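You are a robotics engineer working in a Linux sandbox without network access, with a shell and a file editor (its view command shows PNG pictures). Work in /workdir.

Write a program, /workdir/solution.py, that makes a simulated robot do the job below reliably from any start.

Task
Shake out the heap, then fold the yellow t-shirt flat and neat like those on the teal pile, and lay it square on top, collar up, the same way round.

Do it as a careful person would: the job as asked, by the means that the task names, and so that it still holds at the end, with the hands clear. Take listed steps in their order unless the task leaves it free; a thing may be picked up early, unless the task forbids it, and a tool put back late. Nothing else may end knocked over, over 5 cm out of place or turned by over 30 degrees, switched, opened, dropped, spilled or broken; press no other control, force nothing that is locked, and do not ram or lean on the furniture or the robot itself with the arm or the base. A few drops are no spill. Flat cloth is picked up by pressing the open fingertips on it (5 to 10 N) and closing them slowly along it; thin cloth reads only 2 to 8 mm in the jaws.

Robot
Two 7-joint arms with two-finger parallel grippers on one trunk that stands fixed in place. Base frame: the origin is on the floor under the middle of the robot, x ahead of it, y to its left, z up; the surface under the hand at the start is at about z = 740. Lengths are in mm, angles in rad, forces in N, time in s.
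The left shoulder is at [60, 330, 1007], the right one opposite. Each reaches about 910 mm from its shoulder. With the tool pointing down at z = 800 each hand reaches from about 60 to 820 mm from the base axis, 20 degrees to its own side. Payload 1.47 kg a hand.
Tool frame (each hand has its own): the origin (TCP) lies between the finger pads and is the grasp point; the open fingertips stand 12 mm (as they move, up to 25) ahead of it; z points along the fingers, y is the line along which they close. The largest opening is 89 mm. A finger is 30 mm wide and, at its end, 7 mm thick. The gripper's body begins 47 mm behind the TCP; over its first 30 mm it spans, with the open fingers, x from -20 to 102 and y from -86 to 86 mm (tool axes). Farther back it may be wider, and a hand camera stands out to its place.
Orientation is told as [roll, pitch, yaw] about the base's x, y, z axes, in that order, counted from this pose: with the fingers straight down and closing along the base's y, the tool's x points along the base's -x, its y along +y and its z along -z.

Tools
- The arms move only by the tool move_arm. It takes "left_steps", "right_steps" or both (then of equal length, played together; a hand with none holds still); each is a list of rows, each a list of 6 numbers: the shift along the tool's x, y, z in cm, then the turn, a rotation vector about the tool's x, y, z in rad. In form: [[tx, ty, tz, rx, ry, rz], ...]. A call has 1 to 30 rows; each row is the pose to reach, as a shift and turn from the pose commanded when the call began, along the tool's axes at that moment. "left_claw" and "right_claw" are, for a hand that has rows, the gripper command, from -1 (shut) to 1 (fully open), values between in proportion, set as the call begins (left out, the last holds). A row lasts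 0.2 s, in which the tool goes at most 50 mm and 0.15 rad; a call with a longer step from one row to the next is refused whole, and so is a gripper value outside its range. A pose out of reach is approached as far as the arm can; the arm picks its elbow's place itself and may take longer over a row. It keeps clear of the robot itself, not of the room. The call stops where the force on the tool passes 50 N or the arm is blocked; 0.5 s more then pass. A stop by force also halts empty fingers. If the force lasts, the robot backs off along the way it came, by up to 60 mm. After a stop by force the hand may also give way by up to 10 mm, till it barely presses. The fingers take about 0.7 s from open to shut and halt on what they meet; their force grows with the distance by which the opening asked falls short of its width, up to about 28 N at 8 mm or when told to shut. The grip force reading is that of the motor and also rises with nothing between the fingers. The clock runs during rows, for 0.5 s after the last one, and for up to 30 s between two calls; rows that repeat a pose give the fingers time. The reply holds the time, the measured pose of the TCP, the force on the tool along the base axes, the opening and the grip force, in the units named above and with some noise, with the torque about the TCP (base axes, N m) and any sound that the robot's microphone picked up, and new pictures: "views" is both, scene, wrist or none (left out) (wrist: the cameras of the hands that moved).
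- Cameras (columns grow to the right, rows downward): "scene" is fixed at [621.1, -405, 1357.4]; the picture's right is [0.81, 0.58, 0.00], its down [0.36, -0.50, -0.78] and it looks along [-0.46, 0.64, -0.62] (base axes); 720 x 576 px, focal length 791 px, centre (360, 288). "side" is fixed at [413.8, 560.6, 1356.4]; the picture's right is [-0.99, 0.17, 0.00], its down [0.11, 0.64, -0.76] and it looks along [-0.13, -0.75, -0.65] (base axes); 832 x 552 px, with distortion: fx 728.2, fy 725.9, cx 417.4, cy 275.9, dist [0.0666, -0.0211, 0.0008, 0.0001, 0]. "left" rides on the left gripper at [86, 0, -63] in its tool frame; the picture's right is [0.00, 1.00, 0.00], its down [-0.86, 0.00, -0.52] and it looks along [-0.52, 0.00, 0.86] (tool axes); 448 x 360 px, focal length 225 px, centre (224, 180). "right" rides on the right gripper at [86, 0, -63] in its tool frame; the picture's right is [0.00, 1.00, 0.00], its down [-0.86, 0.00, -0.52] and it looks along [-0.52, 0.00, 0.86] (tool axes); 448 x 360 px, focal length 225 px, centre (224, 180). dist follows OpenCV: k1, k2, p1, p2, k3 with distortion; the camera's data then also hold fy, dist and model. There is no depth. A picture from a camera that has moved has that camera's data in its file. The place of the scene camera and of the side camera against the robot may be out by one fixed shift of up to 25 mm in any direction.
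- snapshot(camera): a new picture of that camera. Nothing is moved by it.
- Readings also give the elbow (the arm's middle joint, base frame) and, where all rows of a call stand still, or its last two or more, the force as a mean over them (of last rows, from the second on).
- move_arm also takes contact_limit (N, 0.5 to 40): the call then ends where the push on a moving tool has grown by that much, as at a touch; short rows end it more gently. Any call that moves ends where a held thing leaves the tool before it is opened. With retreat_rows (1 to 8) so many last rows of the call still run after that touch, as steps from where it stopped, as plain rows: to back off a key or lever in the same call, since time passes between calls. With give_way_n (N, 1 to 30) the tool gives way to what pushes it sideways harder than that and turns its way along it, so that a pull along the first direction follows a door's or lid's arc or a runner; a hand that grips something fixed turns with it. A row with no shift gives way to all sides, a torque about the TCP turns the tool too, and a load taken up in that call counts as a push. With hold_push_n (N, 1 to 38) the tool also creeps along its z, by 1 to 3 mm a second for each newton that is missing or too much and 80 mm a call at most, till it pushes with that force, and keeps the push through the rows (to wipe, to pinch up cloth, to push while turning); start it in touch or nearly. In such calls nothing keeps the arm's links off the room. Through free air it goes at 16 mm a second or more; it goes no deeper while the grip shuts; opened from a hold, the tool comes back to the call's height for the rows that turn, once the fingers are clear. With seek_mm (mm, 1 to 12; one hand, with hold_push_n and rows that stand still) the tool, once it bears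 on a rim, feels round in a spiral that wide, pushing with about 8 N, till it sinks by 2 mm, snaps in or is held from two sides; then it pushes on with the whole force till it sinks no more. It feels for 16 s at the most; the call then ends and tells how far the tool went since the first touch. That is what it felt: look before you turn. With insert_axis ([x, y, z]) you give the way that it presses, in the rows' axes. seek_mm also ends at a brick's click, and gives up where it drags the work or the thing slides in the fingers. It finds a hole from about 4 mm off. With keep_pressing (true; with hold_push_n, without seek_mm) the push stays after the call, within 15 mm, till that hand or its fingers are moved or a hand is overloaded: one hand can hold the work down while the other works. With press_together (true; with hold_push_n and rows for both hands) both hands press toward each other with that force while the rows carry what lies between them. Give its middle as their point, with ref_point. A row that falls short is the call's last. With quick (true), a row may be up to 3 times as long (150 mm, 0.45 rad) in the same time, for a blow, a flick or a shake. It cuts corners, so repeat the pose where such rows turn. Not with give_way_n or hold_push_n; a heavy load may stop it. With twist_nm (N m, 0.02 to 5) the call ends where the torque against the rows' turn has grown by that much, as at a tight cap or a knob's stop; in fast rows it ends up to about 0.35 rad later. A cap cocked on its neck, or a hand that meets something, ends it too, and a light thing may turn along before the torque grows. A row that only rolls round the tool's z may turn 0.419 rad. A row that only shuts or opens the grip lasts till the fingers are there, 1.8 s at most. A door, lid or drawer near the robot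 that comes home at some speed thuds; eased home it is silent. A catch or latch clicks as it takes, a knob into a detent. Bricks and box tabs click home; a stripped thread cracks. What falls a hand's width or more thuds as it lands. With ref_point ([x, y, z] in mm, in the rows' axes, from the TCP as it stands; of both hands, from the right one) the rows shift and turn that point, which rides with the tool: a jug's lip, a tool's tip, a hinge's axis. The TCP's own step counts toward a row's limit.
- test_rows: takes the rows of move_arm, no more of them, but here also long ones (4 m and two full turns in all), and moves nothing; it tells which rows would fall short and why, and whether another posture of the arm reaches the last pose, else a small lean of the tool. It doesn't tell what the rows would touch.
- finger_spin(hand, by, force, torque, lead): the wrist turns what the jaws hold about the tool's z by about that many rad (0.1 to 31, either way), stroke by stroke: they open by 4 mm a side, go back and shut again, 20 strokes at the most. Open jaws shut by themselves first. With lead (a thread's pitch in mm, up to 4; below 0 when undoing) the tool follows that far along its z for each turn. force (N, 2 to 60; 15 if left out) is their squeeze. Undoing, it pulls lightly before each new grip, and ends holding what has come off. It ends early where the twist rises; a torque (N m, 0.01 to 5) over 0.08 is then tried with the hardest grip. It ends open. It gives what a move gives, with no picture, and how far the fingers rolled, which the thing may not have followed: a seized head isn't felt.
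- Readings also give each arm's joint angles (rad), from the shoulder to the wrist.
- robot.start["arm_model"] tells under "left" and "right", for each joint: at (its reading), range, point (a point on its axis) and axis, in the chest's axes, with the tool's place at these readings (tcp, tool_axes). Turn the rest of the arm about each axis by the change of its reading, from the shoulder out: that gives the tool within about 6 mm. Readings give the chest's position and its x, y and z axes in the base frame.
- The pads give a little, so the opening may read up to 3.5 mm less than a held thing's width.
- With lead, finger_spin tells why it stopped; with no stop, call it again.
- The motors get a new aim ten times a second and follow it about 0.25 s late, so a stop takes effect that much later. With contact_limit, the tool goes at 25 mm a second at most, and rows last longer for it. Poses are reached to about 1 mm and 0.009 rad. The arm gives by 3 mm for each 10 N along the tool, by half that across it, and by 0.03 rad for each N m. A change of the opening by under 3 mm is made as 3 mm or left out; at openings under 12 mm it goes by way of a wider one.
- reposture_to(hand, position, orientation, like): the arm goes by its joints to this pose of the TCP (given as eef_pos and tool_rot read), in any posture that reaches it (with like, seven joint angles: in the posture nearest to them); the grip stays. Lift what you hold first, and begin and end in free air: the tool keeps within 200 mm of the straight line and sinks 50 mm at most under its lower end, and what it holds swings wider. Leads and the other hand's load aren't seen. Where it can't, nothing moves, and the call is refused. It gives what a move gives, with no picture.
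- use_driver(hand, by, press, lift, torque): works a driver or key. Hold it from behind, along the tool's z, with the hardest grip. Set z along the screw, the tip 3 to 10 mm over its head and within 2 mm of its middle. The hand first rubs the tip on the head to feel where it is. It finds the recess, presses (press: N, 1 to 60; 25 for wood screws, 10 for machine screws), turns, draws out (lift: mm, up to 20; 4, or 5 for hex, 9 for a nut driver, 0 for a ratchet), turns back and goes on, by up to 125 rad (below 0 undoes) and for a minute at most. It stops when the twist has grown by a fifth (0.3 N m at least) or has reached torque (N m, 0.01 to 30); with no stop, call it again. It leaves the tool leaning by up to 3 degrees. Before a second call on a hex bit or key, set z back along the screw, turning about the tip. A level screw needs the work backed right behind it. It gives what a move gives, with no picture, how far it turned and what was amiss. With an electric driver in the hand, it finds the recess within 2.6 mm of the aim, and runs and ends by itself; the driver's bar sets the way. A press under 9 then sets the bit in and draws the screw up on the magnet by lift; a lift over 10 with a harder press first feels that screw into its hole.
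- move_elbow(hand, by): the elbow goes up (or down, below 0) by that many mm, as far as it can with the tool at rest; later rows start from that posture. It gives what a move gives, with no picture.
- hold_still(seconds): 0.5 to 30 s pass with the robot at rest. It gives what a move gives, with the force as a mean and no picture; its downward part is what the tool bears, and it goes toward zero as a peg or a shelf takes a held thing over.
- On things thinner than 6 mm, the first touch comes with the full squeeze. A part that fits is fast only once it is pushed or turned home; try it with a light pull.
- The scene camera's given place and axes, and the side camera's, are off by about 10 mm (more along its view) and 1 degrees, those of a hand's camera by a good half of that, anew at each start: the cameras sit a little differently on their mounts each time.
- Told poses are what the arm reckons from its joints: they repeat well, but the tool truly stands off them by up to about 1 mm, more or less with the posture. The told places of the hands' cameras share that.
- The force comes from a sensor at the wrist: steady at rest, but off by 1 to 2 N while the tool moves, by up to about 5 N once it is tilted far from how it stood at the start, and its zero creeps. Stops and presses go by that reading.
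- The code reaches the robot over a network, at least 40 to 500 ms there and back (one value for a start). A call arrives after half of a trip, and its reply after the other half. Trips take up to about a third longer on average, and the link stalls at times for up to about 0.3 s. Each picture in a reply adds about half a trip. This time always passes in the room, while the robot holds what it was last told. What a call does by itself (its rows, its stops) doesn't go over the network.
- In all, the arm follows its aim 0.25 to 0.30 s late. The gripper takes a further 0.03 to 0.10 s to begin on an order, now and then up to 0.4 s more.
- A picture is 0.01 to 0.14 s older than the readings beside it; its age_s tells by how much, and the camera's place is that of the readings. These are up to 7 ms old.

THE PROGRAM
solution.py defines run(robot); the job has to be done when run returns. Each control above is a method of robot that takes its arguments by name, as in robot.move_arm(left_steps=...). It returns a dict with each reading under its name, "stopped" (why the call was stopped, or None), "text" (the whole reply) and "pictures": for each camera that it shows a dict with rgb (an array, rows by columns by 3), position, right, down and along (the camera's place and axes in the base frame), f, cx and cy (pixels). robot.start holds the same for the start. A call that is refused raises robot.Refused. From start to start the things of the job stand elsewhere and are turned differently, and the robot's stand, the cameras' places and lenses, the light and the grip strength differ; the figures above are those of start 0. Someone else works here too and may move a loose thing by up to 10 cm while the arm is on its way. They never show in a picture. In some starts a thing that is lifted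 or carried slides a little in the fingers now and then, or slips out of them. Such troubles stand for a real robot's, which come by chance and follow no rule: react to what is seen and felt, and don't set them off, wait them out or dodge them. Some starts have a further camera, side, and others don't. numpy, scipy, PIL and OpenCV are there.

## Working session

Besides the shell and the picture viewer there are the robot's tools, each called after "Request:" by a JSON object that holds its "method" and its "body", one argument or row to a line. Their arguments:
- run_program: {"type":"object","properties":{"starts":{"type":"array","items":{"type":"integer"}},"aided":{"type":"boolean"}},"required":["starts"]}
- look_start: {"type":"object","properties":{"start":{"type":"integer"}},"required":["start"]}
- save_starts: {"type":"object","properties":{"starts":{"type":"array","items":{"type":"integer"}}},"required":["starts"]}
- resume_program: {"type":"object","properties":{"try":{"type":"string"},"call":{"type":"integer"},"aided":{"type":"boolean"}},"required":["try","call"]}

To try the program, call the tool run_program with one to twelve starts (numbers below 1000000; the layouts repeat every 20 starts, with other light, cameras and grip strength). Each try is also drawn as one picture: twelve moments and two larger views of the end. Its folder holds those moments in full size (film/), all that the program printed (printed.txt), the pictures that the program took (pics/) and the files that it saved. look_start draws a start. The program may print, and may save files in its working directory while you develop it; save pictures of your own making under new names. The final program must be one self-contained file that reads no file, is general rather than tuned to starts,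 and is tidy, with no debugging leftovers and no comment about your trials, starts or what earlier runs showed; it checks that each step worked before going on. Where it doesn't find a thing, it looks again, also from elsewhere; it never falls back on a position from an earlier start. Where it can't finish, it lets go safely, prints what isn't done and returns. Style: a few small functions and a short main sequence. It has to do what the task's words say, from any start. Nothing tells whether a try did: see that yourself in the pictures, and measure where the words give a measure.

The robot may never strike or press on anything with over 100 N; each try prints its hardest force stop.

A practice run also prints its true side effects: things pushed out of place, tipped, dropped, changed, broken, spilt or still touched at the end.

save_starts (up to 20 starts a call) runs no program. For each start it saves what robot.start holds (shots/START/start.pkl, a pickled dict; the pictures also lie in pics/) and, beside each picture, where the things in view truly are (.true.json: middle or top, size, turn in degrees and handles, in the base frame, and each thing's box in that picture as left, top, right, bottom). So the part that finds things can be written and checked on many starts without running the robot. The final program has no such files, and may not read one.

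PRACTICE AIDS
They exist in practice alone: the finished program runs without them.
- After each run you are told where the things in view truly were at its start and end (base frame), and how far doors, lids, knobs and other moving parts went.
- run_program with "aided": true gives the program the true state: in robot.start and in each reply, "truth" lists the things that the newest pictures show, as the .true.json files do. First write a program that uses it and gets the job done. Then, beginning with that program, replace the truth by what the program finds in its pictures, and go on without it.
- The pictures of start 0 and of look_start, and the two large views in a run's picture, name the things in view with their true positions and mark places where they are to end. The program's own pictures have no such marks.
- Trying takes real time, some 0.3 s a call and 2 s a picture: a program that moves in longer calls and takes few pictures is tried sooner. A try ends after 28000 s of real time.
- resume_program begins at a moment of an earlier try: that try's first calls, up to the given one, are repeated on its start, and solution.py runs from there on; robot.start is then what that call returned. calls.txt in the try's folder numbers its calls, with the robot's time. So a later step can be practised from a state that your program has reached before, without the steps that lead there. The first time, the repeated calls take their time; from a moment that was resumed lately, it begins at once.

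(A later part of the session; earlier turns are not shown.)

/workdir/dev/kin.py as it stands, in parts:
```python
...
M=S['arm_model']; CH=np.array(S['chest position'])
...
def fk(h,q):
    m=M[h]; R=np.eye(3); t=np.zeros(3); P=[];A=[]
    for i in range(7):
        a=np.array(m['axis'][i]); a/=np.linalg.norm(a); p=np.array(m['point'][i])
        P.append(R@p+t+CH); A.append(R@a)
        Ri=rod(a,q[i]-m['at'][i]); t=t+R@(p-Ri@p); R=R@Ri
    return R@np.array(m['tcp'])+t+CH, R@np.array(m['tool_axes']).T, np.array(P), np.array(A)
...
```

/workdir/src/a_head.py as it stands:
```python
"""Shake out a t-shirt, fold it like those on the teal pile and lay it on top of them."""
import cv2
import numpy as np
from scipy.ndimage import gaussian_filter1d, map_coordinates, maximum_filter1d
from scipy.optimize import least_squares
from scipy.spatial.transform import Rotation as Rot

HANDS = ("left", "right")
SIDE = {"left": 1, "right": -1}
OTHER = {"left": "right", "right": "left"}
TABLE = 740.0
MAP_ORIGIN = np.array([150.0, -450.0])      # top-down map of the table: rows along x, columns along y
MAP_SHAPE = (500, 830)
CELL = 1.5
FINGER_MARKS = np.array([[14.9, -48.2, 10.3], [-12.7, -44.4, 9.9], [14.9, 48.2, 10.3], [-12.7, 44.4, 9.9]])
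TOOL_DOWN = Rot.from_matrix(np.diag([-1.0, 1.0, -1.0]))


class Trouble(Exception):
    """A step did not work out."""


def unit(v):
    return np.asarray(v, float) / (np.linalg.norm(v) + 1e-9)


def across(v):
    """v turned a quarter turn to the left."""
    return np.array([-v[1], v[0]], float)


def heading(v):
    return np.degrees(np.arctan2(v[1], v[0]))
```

```bash
cd /workdir; cat dev/lib0.py dev/lib1.py dev/e3.py; cat dev/kin.py; cat dev/vw.py dev/t_hem.py
```

```text
import time, json, pickle
import numpy as np
import cv2
from scipy.spatial.transform import Rotation as Rot

HANDS = ("left", "right")
R0 = Rot.from_matrix(np.diag([-1.0, 1.0, -1.0]))
LOG = []

def log(*a):
    with open("log.txt", "a") as f: print(*a, file=f)

def ori(yaw=0.0, pitch=0.0, roll=0.0):
    return Rot.from_euler("xyz", [roll, pitch, yaw], degrees=True) * R0

class Bot:
    def __init__(self, robot):
        self.robot = robot
        self.r = robot.start
        self.n = 0
        self.t0 = time.time()
        self.truth = robot.start.get("truth")
        self.rng = np.random.default_rng(int(robot.start["pictures"]["left"]["rgb"].astype(np.int64).sum()))
    def pos(self, h): return np.array(self.r[h + "_eef_pos"], float)
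    def rot(self, h): return Rot.from_euler("xyz", self.r[h + "_tool_rot"]) * R0
    def width(self, h): return self.r[h + "_grip_width"]
    def force(self, h): return np.array(self.r[h + "_wrist_force"])
    def take(self, r, tag=""):
        if "left_eef_pos" in r: self.r = r
        if r.get("truth"): self.truth = r["truth"]
        self.n += 1
        odd = [l for l in r["text"].split("\n") if not l.startswith(("left_", "right_", "time_s", "chest")) and "joints allow" not in l and l]
        if "left_eef_pos" in r:
            log(f"#{self.n} {tag} t={r.get('time_s')} wall={time.time()-self.t0:.0f}",
              *[f"{h[0]}:{np.round(self.pos(h)).astype(int)} w{self.width(h)} F{self.force(h)}" for h in HANDS], *["\n      !" + l for l in odd])
            with open("full.txt", "a") as f: print(f"#{self.n} {tag}\n" + r["text"], file=f)
        return r
    def rows(self, h, poses):
        p0, inv = self.pos(h), self.rot(h).inv()
        return [[*map(float, inv.apply(p - p0) / 10), *map(float, (inv * q).as_rotvec())] for p, q in poses]
    def play(self, paths, claws=None, tag="", **kw):
        n = len(next(iter(paths.values())))
        for i in range(0, n, 30):
            a = dict(kw)
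            for h, path in paths.items():
                a[h + "_steps"] = self.rows(h, path[i:i + 30])
                if claws and h in claws: a[h + "_claw"] = claws[h]
            r = self.take(self.robot.move_arm(**a), tag)
            if r["stopped"]: break
        return r
    def go(self, step=47.0, turn=0.14, claws=None, hold=0, tag="", kw=None, **goals):
        """goals: hand -> (pos, rot) or list of these"""
        goals = {h: (g if isinstance(g, list) else [g]) for h, g in goals.items()}
        cur = {h: (self.pos(h), self.rot(h)) for h in goals}
        paths = {h: [] for h in goals}
        for k in range(max(len(g) for g in goals.values())):
            nxt = {}
            for h, g in goals.items():
                p, q = g[min(k, len(g) - 1)]
                nxt[h] = (cur[h][0] if p is None else np.array(p, float), cur[h][1] if q is None else q)
            n = max(1, *[int(np.ceil(max(np.linalg.norm(nxt[h][0] - cur[h][0]) / step, (cur[h][1].inv() * nxt[h][1]).magnitude() / turn))) for h in goals])
            for h in goals:
                rv = (cur[h][1].inv() * nxt[h][1]).as_rotvec()
                paths[h] += [(cur[h][0] + (nxt[h][0] - cur[h][0]) * i / n, cur[h][1] * Rot.from_rotvec(rv * i / n)) for i in range(1, n + 1)]
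            cur = nxt
        for h in goals: paths[h] += [cur[h]] * hold
        return self.play(paths, claws, tag, **(kw or {}))
    def claw(self, n=4, tag="claw", kw=None, **c):
        return self.play({h: [(self.pos(h), self.rot(h))] * n for h in c}, c, tag, **(kw or {}))
    def snap(self, cam, name=""):
        r = self.take(self.robot.snapshot(camera=cam), "snap " + cam)
        p = r["pictures"][cam]
        t = [t for t in r.get("truth") or [] if "yellow" in t["name"]]
        log(f"#{self.n} snap {cam} {name}", *(["own", np.array(t[0]["own_corners"]).astype(int).tolist(), "neck", t[0]["neck"], "open", t[0]["lies_open"]] if t else []))
        with open(f"s{self.n:03d}_{name}_{cam}.pkl", "wb") as f: pickle.dump(dict(p, truth=r.get("truth")), f)
        return p
    def own(self):
        t = [t for t in self.truth if "yellow" in t["name"]][0]
        return np.array(t["own_corners"] + [t["neck"]])

TABLE = 740.0
SIDE = {"left": 1, "right": -1}
OTHER = {"left": "right", "right": "left"}
X0, X1, Y0, Y1, CELL = 150.0, 950.0, -450.0, 800.0, 2.0

def project(p, X):
    d = np.asarray(X, float) - p["position"]
    z = np.maximum(d @ p["along"], 1e-3)
    return np.stack([p["cx"] + p["f"] * (d @ p["right"]) / z, p["cy"] + p["f"] * (d @ p["down"]) / z], -1)

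def ortho(p, z=TABLE + 3):
    X, Y = np.meshgrid(np.arange(X0, X1, CELL), np.arange(Y0, Y1, CELL), indexing="ij")
    uv = project(p, np.stack([X, Y, np.full_like(X, z)], -1)).astype(np.float32)
    return cv2.remap(np.ascontiguousarray(p["rgb"]), uv[..., 0], uv[..., 1], cv2.INTER_LINEAR)

def yellow(rgb):
    hsv = cv2.cvtColor(rgb, cv2.COLOR_RGB2HSV)
    return ((hsv[..., 0] > 13) & (hsv[..., 0] < 34) & (hsv[..., 1] > 125) & (hsv[..., 2] > 35)).astype(np.uint8)

def outline(p):
    m = yellow(ortho(p)); m[:18] = 0; m[:, :10] = 0
    m = cv2.morphologyEx(m, cv2.MORPH_OPEN, np.ones((3, 3), np.uint8))
    cs = cv2.findContours(m, cv2.RETR_EXTERNAL, cv2.CHAIN_APPROX_NONE)[0]
    c = max(cs, key=cv2.contourArea)[:, 0, ::-1]
    return c * CELL + [X0, Y0]

def mp(h, x, y, z, yaw=0, pitch=0, roll=0):
    s = SIDE[h]
    return np.array([x, s * y, z], float), ori(s * yaw, pitch, s * roll)

def close_yaw(h, d, lo=-30):
    s = SIDE[h]
    a = np.degrees(np.arctan2(-d[0], d[1]))
    return s * ((s * a - lo) % 180 + lo)

def cl(w): return w / 44.5 - 1

def pinch(b, spots, opening=40, push=7):
    """spots: hand -> (xy, closing direction)"""
    ro = {h: ori(close_yaw(h, d)) for h, (p, d) in spots.items()}
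    b.go(claws={h: cl(opening) for h in spots}, tag="over", **{h: [((*p, TABLE + 110), ro[h]), ((*p, TABLE + 32), ro[h])] for h, (p, d) in spots.items()})
    b.go(hold=4, tag="press", kw=dict(hold_push_n=push), **{h: ((*p, TABLE + 25), ro[h]) for h, (p, d) in spots.items()})
    b.claw(n=4, kw=dict(hold_push_n=push), **{h: -1 for h in spots})

def shake(b, hands, amp=(0, 0, 60), n=3):
    paths = {h: [(b.pos(h) - np.array(amp) * k, b.rot(h)) for k in [1, 0] * n + [0]] for h in hands}
    b.play(paths, tag="shake", quick=True)

def show(b):
    t = [t for t in b.truth or [] if "yellow" in t["name"]]
    if t: print("   own", t[0]["own_corners"], "neck", t[0]["neck"], "open", t[0]["lies_open"])
def unit(v): return np.array(v, float) / np.linalg.norm(v)

def inward(c, p, r=45):
    return unit(c[np.linalg.norm(c - p, axis=1) < r].mean(0) - p)

def tip(c, d):
    p = c[np.argmax(c @ unit(d))]
    return p, inward(c, p)

def yaw_of(b, h):
    y = b.rot(h).as_matrix()[:, 1]
    return np.degrees(np.arctan2(-y[0], y[1]))

def lean(yaw, d, deg):
    """tool at this yaw, fingers leaning toward the horizontal direction d"""
    d = unit(d)
    return Rot.from_rotvec(np.radians(deg) * np.array([d[1], -d[0], 0])) * ori(yaw)

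def stretch(b, guess):
    mid = (b.pos("left") + b.pos("right")) / 2
    u = unit(b.pos("left") - b.pos("right"))
    b.go(tag="stretch", step=8, kw=dict(contact_limit=2.5), **{h: (mid + SIDE[h] * u * (guess / 2), None) for h in HANDS})
    log("span", np.linalg.norm(b.pos("left") - b.pos("right")))

def spread(b, hang, span, yaws=None):
    """both hands hold; lift, stretch, shake, lay toward the robot"""
    yaws = yaws or {h: yaw_of(b, h) for h in HANDS}
    top = TABLE + hang + 40
    cy = 0
    b.go(tag="lift2", **{h: [(b.pos(h) + [0, 0, 120], None), ((600, cy + SIDE[h] * (span / 2 - 15), top), lean(yaws[h], (1, 0), 35))] for h in HANDS})
    stretch(b, span + 120)
    half = (b.pos("left")[1] - b.pos("right")[1]) / 2 - 3
    cy = (b.pos("left")[1] + b.pos("right")[1]) / 2
    at = lambda h, x, z, a: (np.array([x, cy + SIDE[h] * half, z]), lean(yaws[h], (1, 0), a))
    b.play({h: [at(h, x, z, 35) for x, z in [(600, top), (520, top + 50), (620, top), (520, top + 50), (620, top), (620, top)]] for h in HANDS}, tag="shake", quick=True)
    b.snap("scene", "hang")
    x0 = min(720, 240 + hang + 80)
    b.go(tag="lay", **{h: [at(h, x0, top, 45), at(h, x0 - 60, top - 70, 35), at(h, 310, TABLE + 60, 0), at(h, 240, TABLE + 32, 0)] for h in HANDS})
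    ends = {h: b.pos(h)[:2] for h in HANDS}
    b.claw(n=2, left=0, right=0)
    b.go(tag="look", left=[(b.pos("left") + [0, 0, 80], None), mp("left", 350, 420, 1000, 45, 0)], right=[(b.pos("right") + [0, 0, 80], None), mp("right", 470, 0, 1130, 0, 31)], claws=dict(left=1, right=1))
    return ends

def pinch2(b, a, c):
    if a[0][1] < c[0][1]: a, c = c, a
    pinch(b, {"left": a, "right": c})
    return np.linalg.norm(a[0] - c[0])

def run(robot):
    b = Bot(robot)
    b.go(left=mp("left", 400, 450, 1000, 0, 0), right=mp("right", 420, 0, 1100, 0, 31))
    c = outline(b.snap("right", "heap"))
    a = b.rng.uniform(0, 2 * np.pi)
    p, v = tip(c, (np.cos(a), np.sin(a)))
    log("tip", p, v)
    pinch(b, {"right": (p + 20 * v, v)})
    h = "right"
    for k in range(2):
        o = OTHER[h]; s = SIDE[h]
        yaw = yaw_of(b, h)
        b.go(tag="lift", **{h: [(b.pos(h) + [0, 0, 100], None), ((430, -s * 50, 1300), lean(yaw, (1, -s), 55))], o: mp(o, 400, 450, 1000, 0, 0)})
        shake(b, [h], (0, 0, 100), 2)
        b.go(tag="drag", **{h: [((430, s * 60, 1150), lean(yaw, (1, -s), 30)), ((430, s * 360, 880), ori(yaw))], o: [mp(o, 430, 300, 1050, 0, 15), mp(o, 470, 40, 1050, 0, 31)]})
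        c = outline(b.snap(o, "trail"))
        p, v = tip(c, (0, SIDE[o]))
        log("tip", p, v)
        pinch(b, {o: (p + 20 * v, v)})
        if k == 0:
            b.claw(n=2, **{h: 1})
            b.go(tag="off", **{h: (b.pos(h) + [0, s * 50, 50], None)})
            h = o
    ends = spread(b, 330, 450)
    c = outline(b.snap("right", "diag"))
    p, v = tip(c, (1, 0))
    far = max(HANDS, key=lambda h: abs(ends[h][1] - p[1]))
    q, w = tip(c, (-.3, SIDE[far]))
    log("lobe", p, "sleeve", q)
    pinch2(b, (p + 20 * v, v), (q + 20 * w, w))
    spread(b, 400, 380)
    c = outline(b.snap("right", "sleeves"))
    p, v = tip(c, (1, 1)); q, w = tip(c, (1, -1))
    log("hems", p, q)
    pinch2(b, (p + 20 * v, (1, 0)), (q + 20 * w, (1, 0)))
    spread(b, 440, 230)
    b.snap("right", "hems")
import pickle, numpy as np
from scipy.spatial.transform import Rotation as Rot
from scipy.optimize import least_squares
S=pickle.load(open('/workdir/shots/0/start.pkl','rb'))
M=S['arm_model']; CH=np.array(S['chest position'])
R0 = Rot.from_matrix(np.diag([-1.0, 1.0, -1.0]))
def ori(yaw=0.0, pitch=0.0, roll=0.0):
    return Rot.from_euler("xyz", [roll, pitch, yaw], degrees=True) * R0
def rod(a,t):
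    K=np.array([[0,-a[2],a[1]],[a[2],0,-a[0]],[-a[1],a[0],0]]); return np.eye(3)+np.sin(t)*K+(1-np.cos(t))*K@K
def fk(h,q):
    m=M[h]; R=np.eye(3); t=np.zeros(3); P=[];A=[]
    for i in range(7):
        a=np.array(m['axis'][i]); a/=np.linalg.norm(a); p=np.array(m['point'][i])
        P.append(R@p+t+CH); A.append(R@a)
        Ri=rod(a,q[i]-m['at'][i]); t=t+R@(p-Ri@p); R=R@Ri
    return R@np.array(m['tcp'])+t+CH, R@np.array(m['tool_axes']).T, np.array(P), np.array(A)
def track(h,q,p,rot,it=60):
    lo,hi=np.array(M[h]['range']).T; q=np.array(q,float); Rt=rot.as_matrix(); q0=np.array(M[h]['at'])
    for _ in range(it):
        x,R,P,A=fk(h,q)
        e=np.r_[(p-x)/300, Rot.from_matrix(Rt@R.T).as_rotvec()]
        J=np.vstack([np.cross(A,x-P).T/300,A.T])
        W=np.ones(7)
        for _2 in range(3):
            Jw=J*W; Ji=(Jw.T)@np.linalg.inv(Jw@Jw.T+1e-3*np.eye(6))
            dq=W*(Ji@e)
            bad=((q+dq<lo+.01)&(dq<0))|((q+dq>hi-.01)&(dq>0))
            if not bad.any(): break
            W[bad]=0
        n=np.abs(dq).max()
        q=np.clip(q+dq*min(1,.2/(n+1e-9)),lo,hi)
        if np.linalg.norm(e)<1e-3: break
    return q,np.linalg.norm(e[:3])*300,np.linalg.norm(e[3:])
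def reach(h,p,yaw,pitch=0,roll=0,n=8):
    q=np.array(M[h]['at']); x,R,_,_=fk(h,q); p=np.array(p,float)
    for i in range(1,n+1):
        s=i/n; q,e,er=track(h,q,x+(p-x)*s,ori(yaw*s,pitch*s,roll*s),12 if i<n else 60)
    return q,e,er
if __name__=='__main__':
    print(fk('right',[0.935, 0.529, -0.56, 0.419, 0.342, 2.232, -2.491])[0])
    for z in (765,900,1100,1250,1330):
        print('z',z)
        for x in range(150,851,100):
            print(x,''.join('#' if reach('left',(x,y,z),45)[1]<2 else '.' for y in range(-450,751,50)))
import sys, glob, pickle, os, numpy as np, cv2
sys.path.insert(0,'/workdir/dev')
from mont import mont
from cam import ortho, proj
def oview(f,s=2.0,x0=150,x1=750,y0=-380,y1=380,z=743,marks=True):
    p=pickle.load(open(f,'rb')) if isinstance(f,str) else f
    im=ortho(p,z,x0,x1,y0,y1,s)
    for t in (p.get('truth') or []):
        if 'yellow' in t['name'] and marks:
            for n,q in zip('HhSsN',t['own_corners']+[t['neck']]):
                c=(int((q[1]-y0)/s),int((q[0]-x0)/s)); cv2.circle(im,c,2,(0,0,255),-1); cv2.putText(im,n,(c[0]+3,c[1]),0,.45,(0,0,200),1)
    return im
if __name__=='__main__':
    run,pat,cols,w=sys.argv[1],sys.argv[2],int(sys.argv[3]),int(sys.argv[4])
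    ds=sorted(glob.glob(f'/workdir/runs/{run}_*'),key=lambda d:int(d.split('start')[-1].split('_')[0]))
    ims=[];lab=[]
    for d in ds:
        for pt in pat.split(','):
            fs=sorted(glob.glob(f'{d}/s*_{pt}_*.pkl'))
            for f in fs: ims.append(oview(f)); lab.append(d.split('start')[-1]+' '+os.path.basename(f)[1:-4])
            if not fs and len(sys.argv)<6: ims.append(np.zeros((300,380,3),np.uint8)); lab.append('')
    cv2.imwrite('/workdir/view/a.jpg',mont(ims,cols,w,lab))
import sys,glob,pickle,os,time; sys.path.insert(0,'/workdir/dev')
exec(open('/workdir/src/a_head.py').read()+open('/workdir/src/b_see.py').read())
from mont import mont
def px(p): return tuple(int(v) for v in ((np.array(p[:2])-MAP_ORIGIN)/CELL)[::-1])
def draw(sh,truth=None,hem=None):
    im=np.ascontiguousarray((sh.view[...,::-1]*170).clip(0,255).astype(np.uint8))
    st=sh.stitching()
    for p,s in zip(sh.outline,st): cv2.circle(im,px(p),1 if s else 0,(255,0,0) if s else (0,0,0),-1)
    for i in sh.corners(): cv2.circle(im,px(sh.outline[i]),4,(0,160,0),1)
    if hem is not None:
        for p in hem: cv2.circle(im,px(p),9,(255,0,255),2)
    for t in truth or []:
        if 'yellow' in t['name']:
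            for n,q in zip('HhSsN',t['own_corners']+[t['neck']]): cv2.putText(im,n,px(q),0,.6,(0,0,220),2)
    return im
if __name__=='__main__':
    ims=[];lab=[]
    for i in range(12):
        s=pickle.load(open(f'/workdir/shots/{i}/start.pkl','rb'))
        e=mount_error(s['pictures']['right'],np.array(s['right_eef_pos']),Rot.from_euler('xyz',s['right_tool_rot'])*TOOL_DOWN)
        for f in sorted(glob.glob(f'/workdir/runs/004_start{i}/s*_right.pkl')):
            if 'trail' in f or 'heap' in f: continue
            p=pickle.load(open(f,'rb')); q=corrected(p,e); q['finger_row']=400
            t=time.process_time(); sh=find_shirt(top_view([q],743)); hem=find_hem(sh); t=time.process_time()-t
            ims.append(draw(sh,p['truth'],hem)[:360,80:530]); lab.append(f'{i} {os.path.basename(f)[5:-10]} {t:.2f}')
    cv2.imwrite('/workdir/view/a.jpg',mont(ims,6,330,lab))
```

```bash
cd /workdir; python3 dev/vw.py 004 hems 4 400; ls runs/004_start5; tail -30 runs/004_start5/calls.txt | cut -c1-200; cat dev/cam.py dev/mont.py dev/jl.py
```

```text
calls.txt
film
film.png
full.txt
log.txt
pics
printed.txt
s002_heap_right.pkl
s009_trail_left.pkl
s018_trail_right.pkl
s025_hang_scene.pkl
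s029_diag_right.pkl
s036_hang_scene.pkl
s040_sleeves_right.pkl
s047_hang_scene.pkl
s051_hems_right.pkl
solution.py
22 59.0 s move_arm
23 60.7 s move_arm
24 62.8 s move_arm
25 63.0 s snapshot
26 66.5 s move_arm
27 68.8 s move_arm
28 72.8 s move_arm
29 72.9 s snapshot
30 77.1 s move_arm
31 79.4 s move_arm
32 85.7 s move_arm
33 90.0 s move_arm
34 91.7 s move_arm
35 93.9 s move_arm
36 94.0 s snapshot
37 98.4 s move_arm
38 100.7 s move_arm
39 105.6 s move_arm
40 105.8 s snapshot
41 109.7 s move_arm
42 111.4 s move_arm
43 117.7 s move_arm
44 120.7 s move_arm
45 123.8 s move_arm
46 126.7 s move_arm
47 126.9 s snapshot
48 131.4 s move_arm
49 132.9 s move_arm
50 137.7 s move_arm
51 137.9 s snapshot
import json, numpy as np, cv2
def load(path):
    p=json.load(open(path[:-4]+'.json')); p={k:(np.array(v) if isinstance(v,list) else v) for k,v in p.items()}
    p['rgb']=cv2.imread(path)[...,::-1].copy(); return p
def onplane(p,u,v,z=740):
    d=p['along']+p['right']*(u-p['cx'])/p['f']+p['down']*(v-p['cy'])/p['f']
    return p['position']+d*(z-p['position'][2])/d[2]
def proj(p,X):
    d=np.asarray(X,float)-p['position']; z=d@p['along']
    return np.stack([p['cx']+p['f']*(d@p['right'])/z,p['cy']+p['f']*(d@p['down'])/z],-1)
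def ortho(p,z=742,x0=100,x1=950,y0=-480,y1=800,s=1.5):
    X,Y=np.meshgrid(np.arange(x0,x1,s),np.arange(y0,y1,s),indexing='ij')
    uv=proj(p,np.stack([X,Y,np.full_like(X,z)],-1)).astype(np.float32)
    im=cv2.remap(p['rgb'][...,::-1].copy(),uv[...,0],uv[...,1],cv2.INTER_CUBIC)
    for x in range(int(np.ceil(x0/100))*100,x1,100):
        cv2.putText(im,str(x),(0,int((x-x0)/s)),0,.35,(255,0,0),1)
        for y in range(int(np.ceil(y0/100))*100,y1,100):
            cv2.circle(im,(int((y-y0)/s),int((x-x0)/s)),1,(255,0,0),-1)
    for y in range(int(np.ceil(y0/100))*100,y1,100): cv2.putText(im,str(y),(int((y-y0)/s),im.shape[0]-3),0,.35,(255,0,0),1)
    return im
import cv2, numpy as np, sys
def mont(ims, cols, w=None, labels=None):
    ims=[cv2.imread(i) if isinstance(i,str) else i for i in ims]
    if w is None: w=max(i.shape[1] for i in ims)
    ims=[cv2.resize(i,(w,int(round(i.shape[0]*w/i.shape[1]))),interpolation=cv2.INTER_AREA if w<i.shape[1] else cv2.INTER_CUBIC) for i in ims]
    h=max(i.shape[0] for i in ims)
    rows=(len(ims)+cols-1)//cols
    out=np.zeros((rows*h,cols*w,3),np.uint8)
    for k,i in enumerate(ims):
        if i.ndim==2: i=cv2.cvtColor(i,cv2.COLOR_GRAY2BGR)
        i=np.ascontiguousarray(i)
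        if labels: cv2.putText(i,str(labels[k]),(3,16),0,0.5,(0,0,255),1,cv2.LINE_AA)
        out[k//cols*h:k//cols*h+i.shape[0],k%cols*w:(k%cols+1)*w]=i
    return out
if __name__=='__main__':
    import os
    out,cols,w=sys.argv[1],int(sys.argv[2]),int(sys.argv[3])
    fs=sys.argv[4:]
    cv2.imwrite(out,mont(fs,cols,w,[os.path.basename(f)[:-4] for f in fs]))
import sys,re,json
def parse(d):
    out=[]
    for blk in re.split(r'^#',open(d+'/full.txt').read(),flags=re.M)[1:]:
        L=blk.split('\n'); r={'tag':L[0],'odd':[]}
        for l in L[1:]:
            k,_,v=l.partition(': ')
            try: r[k]=json.loads(v)
            except Exception:
                if l and 'stops so far' not in l: r['odd'].append(l)
        out.append(r)
    return out
if __name__=='__main__':
    import numpy as np
    np.set_printoptions(precision=2,suppress=True,linewidth=200)
    h=sys.argv[2]; last=None
    for r in parse(sys.argv[1]):
        p=np.array(r[h+'_eef_pos'])
        if last is not None and np.linalg.norm(p-last)<15 and not r['odd']: continue
        last=p
        print(r['tag'][:10].ljust(10),p.astype(int),np.degrees(r[h+'_tool_rot']).astype(int),np.array(r[h+'_joint angles']),np.array(r[h+'_elbow']).astype(int),[re.sub(r'.*\(row \d+: ','',o)[:30] for o in r['odd'] if h in o])
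```

View /workdir/view/a.jpg

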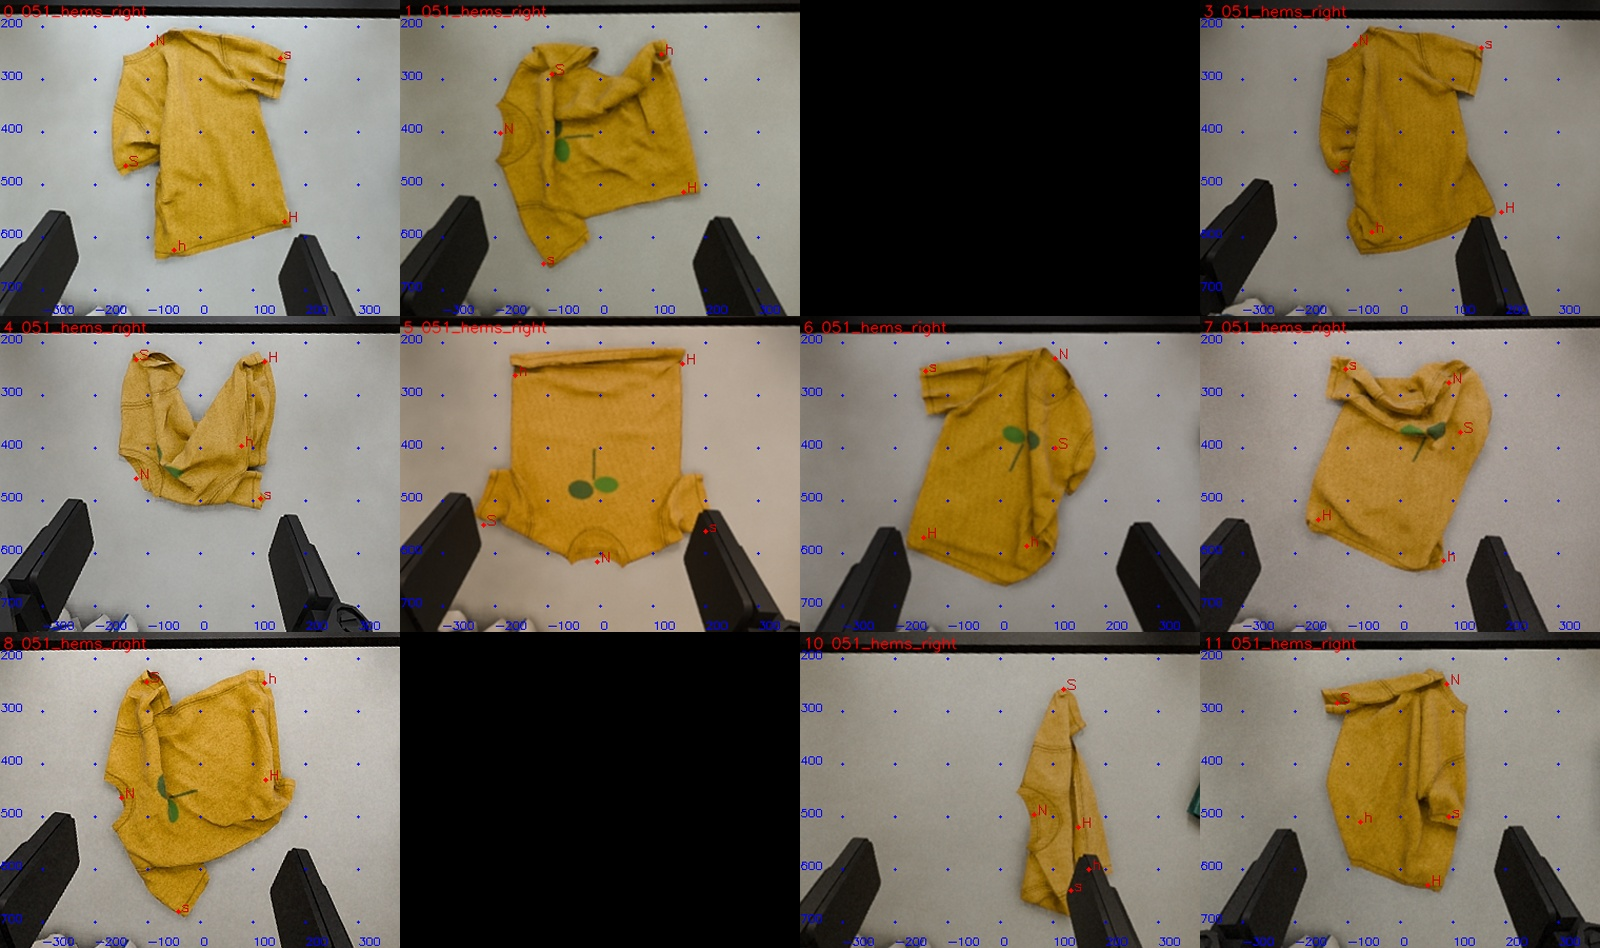

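```bash
cd /workdir; python3 -c "
import sys; sys.path.insert(0,'dev')
from kin import *
np.set_printoptions(precision=2,suppress=True,linewidth=200)
for h in ('left','right'):
    print(h, M[h]['range'], M[h]['at'])
    x,R,P,A=fk(h,M[h]['at']); print(x); print(P); print(A)
"; python3 dev/jl.py runs/004_start5 left | cut -c1-200; python3 dev/jl.py runs/004_start5 right | cut -c1-200;  grep -A25 '^#43' runs/004_start5/full.txt
```

```text
left [[-3.05433, 3.05433], [-2.02458, 2.05949], [-3.05433, 3.05433], [-0.05236, 3.15905], [-3.05433, 3.05433], [-1.65806, 3.10669], [-3.05433, 3.05433]] [1.32628, -0.38676, -0.95417, 2.09125, -0.32673, 1.29695, -2.6426]
[ 466.9  238.3 1021. ]
[[  60.   330.  1007.3]
 [  60.   330.  1007.3]
 [  33.2  437.3 1278.6]
 [  81.6  420.3 1290.1]
 [ 400.3  274.4 1267.9]
 [ 400.3  274.4 1267.9]
 [ 466.9  238.1 1170.8]]
[[ 0.    0.   -1.  ]
 [ 0.97  0.24  0.  ]
 [ 0.09 -0.37 -0.93]
 [ 0.38  0.87 -0.31]
 [-0.84  0.46  0.27]
 [ 0.48  0.88  0.  ]
 [ 0.   -0.    1.  ]]
right [[-3.05433, 3.05433], [-2.02458, 2.05949], [-3.05433, 3.05433], [-0.05236, 3.15905], [-3.05433, 3.05433], [-1.65806, 3.10669], [-3.05433, 3.05433]] [1.43867, -0.42167, -0.87354, 2.11516, -0.32515, 1.32069, -2.44276]
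[ 430.7 -169.4 1027.9]
[[  60.  -330.  1007.3]
 [  60.  -330.  1007.3]
 [  44.2 -448.9 1274.6]
 [  88.1 -423.7 1288.4]
 [ 373.  -218.8 1274.7]
 [ 373.  -218.8 1274.7]
 [ 431.1 -169.9 1177.6]]
[[ 0.    0.    1.  ]
 [-0.99  0.13  0.  ]
 [-0.05 -0.41  0.91]
 [-0.54  0.78  0.31]
 [ 0.74  0.62 -0.25]
 [-0.64  0.77  0.  ]
 [-0.    0.   -1.  ]]
1          [ 400  449 1000] [0 0 0] [ 1.13 -1.05 -1.    2.25 -0.82  1.62 -2.72] [  -3  564 1177] []
8 drag     [ 468   40 1050] [ 0 31  0] [ 3.   -0.84 -1.92  1.05 -0.34  2.04 -2.18] [ 294  311 1190] []
10 over    [449 -67 775] [  0   0 -21] [ 3.04 -0.94 -2.06  1.82 -0.98  1.03 -2.12] [ 314  308 1159] []
15 lift    [ 433  -53 1294] [-29 -48  -8] [ 2.1  -0.69 -0.84  1.86 -1.01  0.94 -2.1 ] [ 174  446 1256] []
17 drag    [429 360 880] [  0   0 -21] [ 1.46 -1.23 -1.28  2.42 -1.13  1.5  -2.74] [  79  605 1118] []
22 lift2   [ 599  201 1111] [ 13 -32 -26] [ 1.93 -0.85 -1.14  1.95 -1.24  1.25 -2.54] [ 176  505 1216] []
23 stretch [ 599  212 1111] [ 14 -32 -26] [ 1.9  -0.86 -1.13  1.96 -1.24  1.24 -2.55] [ 171  511 1216] ['stopped in row 3 (left hand): ']
24 shake   [ 620  209 1109] [ 14 -32 -25] [ 1.97 -0.81 -1.22  1.89 -1.24  1.22 -2.56] [ 182  496 1222] []
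26 lay     [241 211 773] [  0   0 -21] [ 1.52 -1.03 -1.34  3.03 -1.28  1.06 -2.12] [  98  577 1167] []
28 look    [349 421 999] [ 0  0 45] [ 1.02 -1.15 -0.85  2.41 -0.76  1.67 -1.87] [ -38  566 1159] []
30 over    [207 136 771] [ 0  0 25] [ 1.61 -0.41 -0.9   3.   -0.7   0.52 -1.31] [ 105  416 1288] []
33 lift2   [ 599  175 1175] [-16 -30  30] [ 1.72 -0.39 -1.13  1.78 -0.74  1.06 -1.95] [ 120  410 1286] []
34 stretch [ 599  188 1175] [-16 -30  30] [ 1.68 -0.41 -1.1   1.8  -0.76  1.06 -1.96] [ 117  420 1284] []
35 shake   [ 619  185 1179] [-16 -31  30] [ 1.62 -0.22 -1.17  1.74 -0.53  0.96 -2.1 ] [ 109  372 1297] []
37 lay     [241 184 772] [ 0  0 25] [ 1.37 -0.5  -0.95  3.03 -0.82  0.56 -1.48] [  78  449 1279] []
39 look    [ 349  419 1000] [ 0  0 44] [ 0.95 -1.07 -0.84  2.42 -0.71  1.61 -1.92] [ -48  548 1177] []
41 over    [567 156 772] [ 0  0 90] [ 2.68 -0.73 -2.26  1.93 -0.75  0.85 -0.74] [ 275  393 1202] []
44 lift2   [ 604  108 1216] [-34   0  90] [ 2.24 -0.06 -1.71  1.54 -0.38  1.08 -0.96] [ 116  316 1298] []
45 stretch [ 602  152 1215] [-34   0  89] [ 2.25  0.2  -2.    1.65  0.01  0.99 -1.28] [  73  272 1298] ['stopped in row 8 (left hand): ']
46 shake   [ 620  150 1219] [-35   0  90] [ 2.18  0.04 -1.82  1.56 -0.21  1.02 -1.15] [ 103  302 1300] []
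48 lay     [240 148 771] [ 0  0 89] [ 1.58 -0.39 -0.99  2.96 -0.71  0.51 -0.3 ] [ 103  414 1289] []
50 look    [350 419 999] [ 0  0 45] [ 1.18 -1.32 -0.87  2.39 -0.86  1.82 -1.74] [  -7  599 1112] []
1          [ 420    0 1100] [ 0 30  0] [ 0.69  0.49 -0.18  1.01  0.39  2.1  -2.52] [ 207 -220 1241] []
3 over     [389  -9 773] [  0   0 -63] [ 0.99  0.31 -0.21  2.29  0.13  0.56 -1.35] [ 145 -221 1270] []
6 lift     [ 429   49 1295] [ 53  14 -55] [ 0.98 -0.38 -0.14  1.95 -0.14  0.62 -1.15] [  32 -384 1298] []
8 drag     [ 429 -361  880] [  0   0 -63] [ 0.76 -0.3  -0.83  2.52 -0.3   0.85 -1.88] [  48 -395 1296] []
14 off     [ 428 -411  930] [  0   0 -63] [ 0.68 -0.4  -0.84  2.41 -0.35  1.03 -1.97] [  21 -411 1289] []
15 lift    [ 401 -449 1000] [0 0 0] [ 0.85 -0.74 -0.93  2.29 -0.58  1.39 -2.95] [ -24 -488 1244] []
17 drag    [ 469  -40 1050] [ 0 31  0] [ 0.97  0.7  -0.91  1.01  0.68  2.16 -2.86] [ 214 -178 1210] []
19 over    [435  51 772] [  0   0 -19] [ 1.63  0.77 -0.94  1.92  0.82  0.89 -2.54] [  87 -101 1194] []
22 lift2   [ 598 -201 1108] [ 12 -32 -21] [ 2.21  0.38 -2.07  2.04  0.34  0.7  -2.81] [  47 -235 1289] []
23 stretch [ 599 -216 1108] [ 12 -32 -22] [ 2.21  0.38 -2.1   2.05  0.35  0.7  -2.84] [  45 -235 1288] []
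24 shake   [ 620 -214 1110] [ 12 -32 -23] [ 2.09  0.31 -1.96  1.99  0.27  0.68 -2.77] [  67 -244 1292] []
26 lay     [ 253 -212  776] [  0   0 -19] [ 2.98  0.6  -2.14  3.05  0.91  0.65 -2.85] [ -73 -264 1264] ["the arm would meet the robot's"]
28 look    [ 459   -9 1113] [ 0 29 -1] [ 0.7   0.84 -0.74  0.43  0.86  2.42 -2.56] [ 270 -200 1172] ['the arm is stretched; short by']
30 over    [504 -35 771] [   0    0 -116] [ 1.58  1.   -1.19  1.9   1.09  1.08 -1.19] [ 104  -71 1146] []
33 lift2   [ 601 -173 1175] [  32   14 -111] [ 1.83  0.71 -1.96  1.77  0.75  1.06 -1.31] [  61 -148 1243] []
34 stretch [ 601 -186 1175] [  32   13 -111] [ 1.84  0.69 -1.98  1.79  0.74  1.06 -1.33] [  61 -152 1246] ['stopped in row 3 (right hand):']
35 shake   [ 619 -184 1180] [  31   14 -112] [ 1.77  0.64 -1.9   1.72  0.71  1.04 -1.29] [  77 -161 1252] []
37 lay     [ 241 -182  770] [   0    0 -116] [ 2.83  0.88 -1.78  2.98  1.23  0.91 -1.23] [-131 -214 1201] []
39 look    [ 458   -7 1118] [-1 29 -5] [ 0.72  0.84 -0.83  0.46  0.94  2.42 -2.51] [ 267 -199 1176] ['the arm is stretched; short by']
41 over    [ 531 -118  771] [  0   0 -90] [ 1.46  0.97 -1.2   1.97  1.08  1.05 -1.82] [ 135  -84 1156] []
44 lift2   [ 599 -104 1217] [ 35   0 -89] [ 1.76  0.72 -1.9   1.54  0.74  1.2  -1.62] [  74 -142 1238] []
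45 stretch [ 597 -152 1215] [ 34   0 -89] [ 1.79  0.7  -1.97  1.62  0.73  1.18 -1.7 ] [  69 -150 1244] []
46 shake   [ 619 -148 1220] [ 35   0 -89] [ 1.7   0.64 -1.85  1.53  0.68  1.16 -1.66] [  90 -161 1250] []
48 lay     [ 242 -151  771] [  0   0 -89] [ 2.8   0.87 -1.72  2.9   1.23  0.92 -1.62] [-129 -207 1202] []
50 look    [ 458   -7 1117] [ 0 29 -4] [ 0.76  0.81 -0.84  0.52  0.9   2.4  -2.55] [ 258 -195 1181] ['the arm is stretched; short by']
#43 claw
time_s: 117.7
left_eef_pos: [566.7, 156.3, 767.1]
left_tool_rot: [-0.005, 0.0, 1.567]
left_wrist_force: [-0.2, -0.5, 6.5]
left_mean force: [-0.28, -0.61, 6.76]
left_wrist_torque: [-0.03, -0.01, 0.0]
left_grip_width: 4.0
left_grasp_force: 10.5
left_joint angles: [2.679, -0.745, -2.265, 1.93, -0.778, 0.841, -0.737]
left_elbow: [278.1, 393.9, 1198.9]
right_eef_pos: [535.0, -116.4, 767.5]
right_tool_rot: [0.002, 0.003, -1.567]
right_wrist_force: [-0.5, 0.2, 7.8]
right_mean force: [-0.16, 0.26, 7.2]
right_wrist_torque: [-0.01, -0.07, -0.01]
right_grip_width: 4.0
right_grasp_force: 6.8
right_joint angles: [1.442, 0.967, -1.175, 1.957, 1.084, 1.037, -1.829]
right_elbow: [141.1, -86.1, 1157.0]
left joints allow a turn about the tool's z of: [2.443, -4.014]
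right joints allow a turn about the tool's z of: [4.887, -2.618]
chest position: [-0.0, 0.1, 1007.2]
chest axes: [[1.0, 0.0, 0.0003], [0.0, 1.0, 0.0], [-0.0003, 0.0, 1.0]]
#44 lift2
time_s: 120.7
```

```bash
cd /workdir; cat > solution.py <<'E'
import time, os
def run(robot):
    t=time.time()
    print("start", t, robot.start["time_s"], os.cpu_count(), os.getcwd(), list(robot.start["pictures"]))
    robot.hold_still(seconds=10)
    print("end", time.time())
E
```

```text
(no output)
```

Request:
{"method": "resume_program", "body": {
  "try": "004_start0",
  "call": 2,
  "aided": true
}}

```text
start 0: the program ran to its end; ended at 13 s after 1 calls; force stops 0; side effects: none; picture: runs/005_start0/film.png
truly, at the start (base frame, mm): yellow t-shirt middle [417.0, 41.0, 772.0], its own corners (two of the hem, then the upper outer ends) [[496.0, 46.0, 741.0], [424.0, 37.0, 741.0], [368.0, 139.0, 741.0], [472.0, -36.0, 741.0]], the middle of its top edge [333.0, 63.0, 745.0], 20% lying open; folded teal t-shirt middle [425.0, 508.0, 771.0], turned -100.0 degrees; folded teal t-shirt middle [435.0, 505.0, 750.0], turned -103.0 degrees
truly, at the end (base frame, mm): yellow t-shirt middle [417.0, 41.0, 772.0], its own corners (two of the hem, then the upper outer ends) [[496.0, 46.0, 741.0], [424.0, 37.0, 741.0], [368.0, 139.0, 741.0], [472.0, -36.0, 741.0]], the middle of its top edge [333.0, 63.0, 745.0], 20% lying open; folded teal t-shirt middle [425.0, 508.0, 771.0], turned -100.0 degrees; folded teal t-shirt middle [435.0, 505.0, 750.0], turned -103.0 degrees
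start 1798270096.6550612 2.5 2 /workdir/runs/005_start0 ['right']
end 1798270103.2030058
```

Request:
{"method": "resume_program", "body": {
  "try": "004_start3",
  "call": 2,
  "aided": true
}}

```text
start 3: the program ran to its end; ended at 13 s after 1 calls; force stops 0; side effects: none; picture: runs/006_start3/film.png
truly, at the start (base frame, mm): yellow t-shirt middle [423.0, 59.0, 772.0], its own corners (two of the hem, then the upper outer ends) [[344.0, 55.0, 741.0], [416.0, 64.0, 741.0], [472.0, -39.0, 741.0], [368.0, 136.0, 741.0]], the middle of its top edge [507.0, 37.0, 745.0], 20% lying open
truly, at the end (base frame, mm): yellow t-shirt middle [423.0, 59.0, 772.0], its own corners (two of the hem, then the upper outer ends) [[344.0, 55.0, 741.0], [416.0, 64.0, 741.0], [472.0, -39.0, 741.0], [368.0, 136.0, 741.0]], the middle of its top edge [507.0, 37.0, 745.0], 20% lying open; folded teal t-shirt middle [396.0, 549.0, 771.0], turned -89.0 degrees; folded teal t-shirt middle [406.0, 553.0, 750.0], turned -92.0 degrees
start 1798270147.964083 2.2 2 /workdir/runs/006_start3 ['right']
end 1798270155.62068
```

```bash
ls /workdir/runs
```

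```text
002_start0
003_start0
003_start3
003_start5
003_start8
004_start0
004_start1
004_start10
004_start11
004_start2
004_start3
004_start4
004_start5
004_start6
004_start7
004_start8
004_start9
005_start0
006_start3
```

```bash
cd /workdir; python3 dev/t_hem.py
```

```text
(no output)
```

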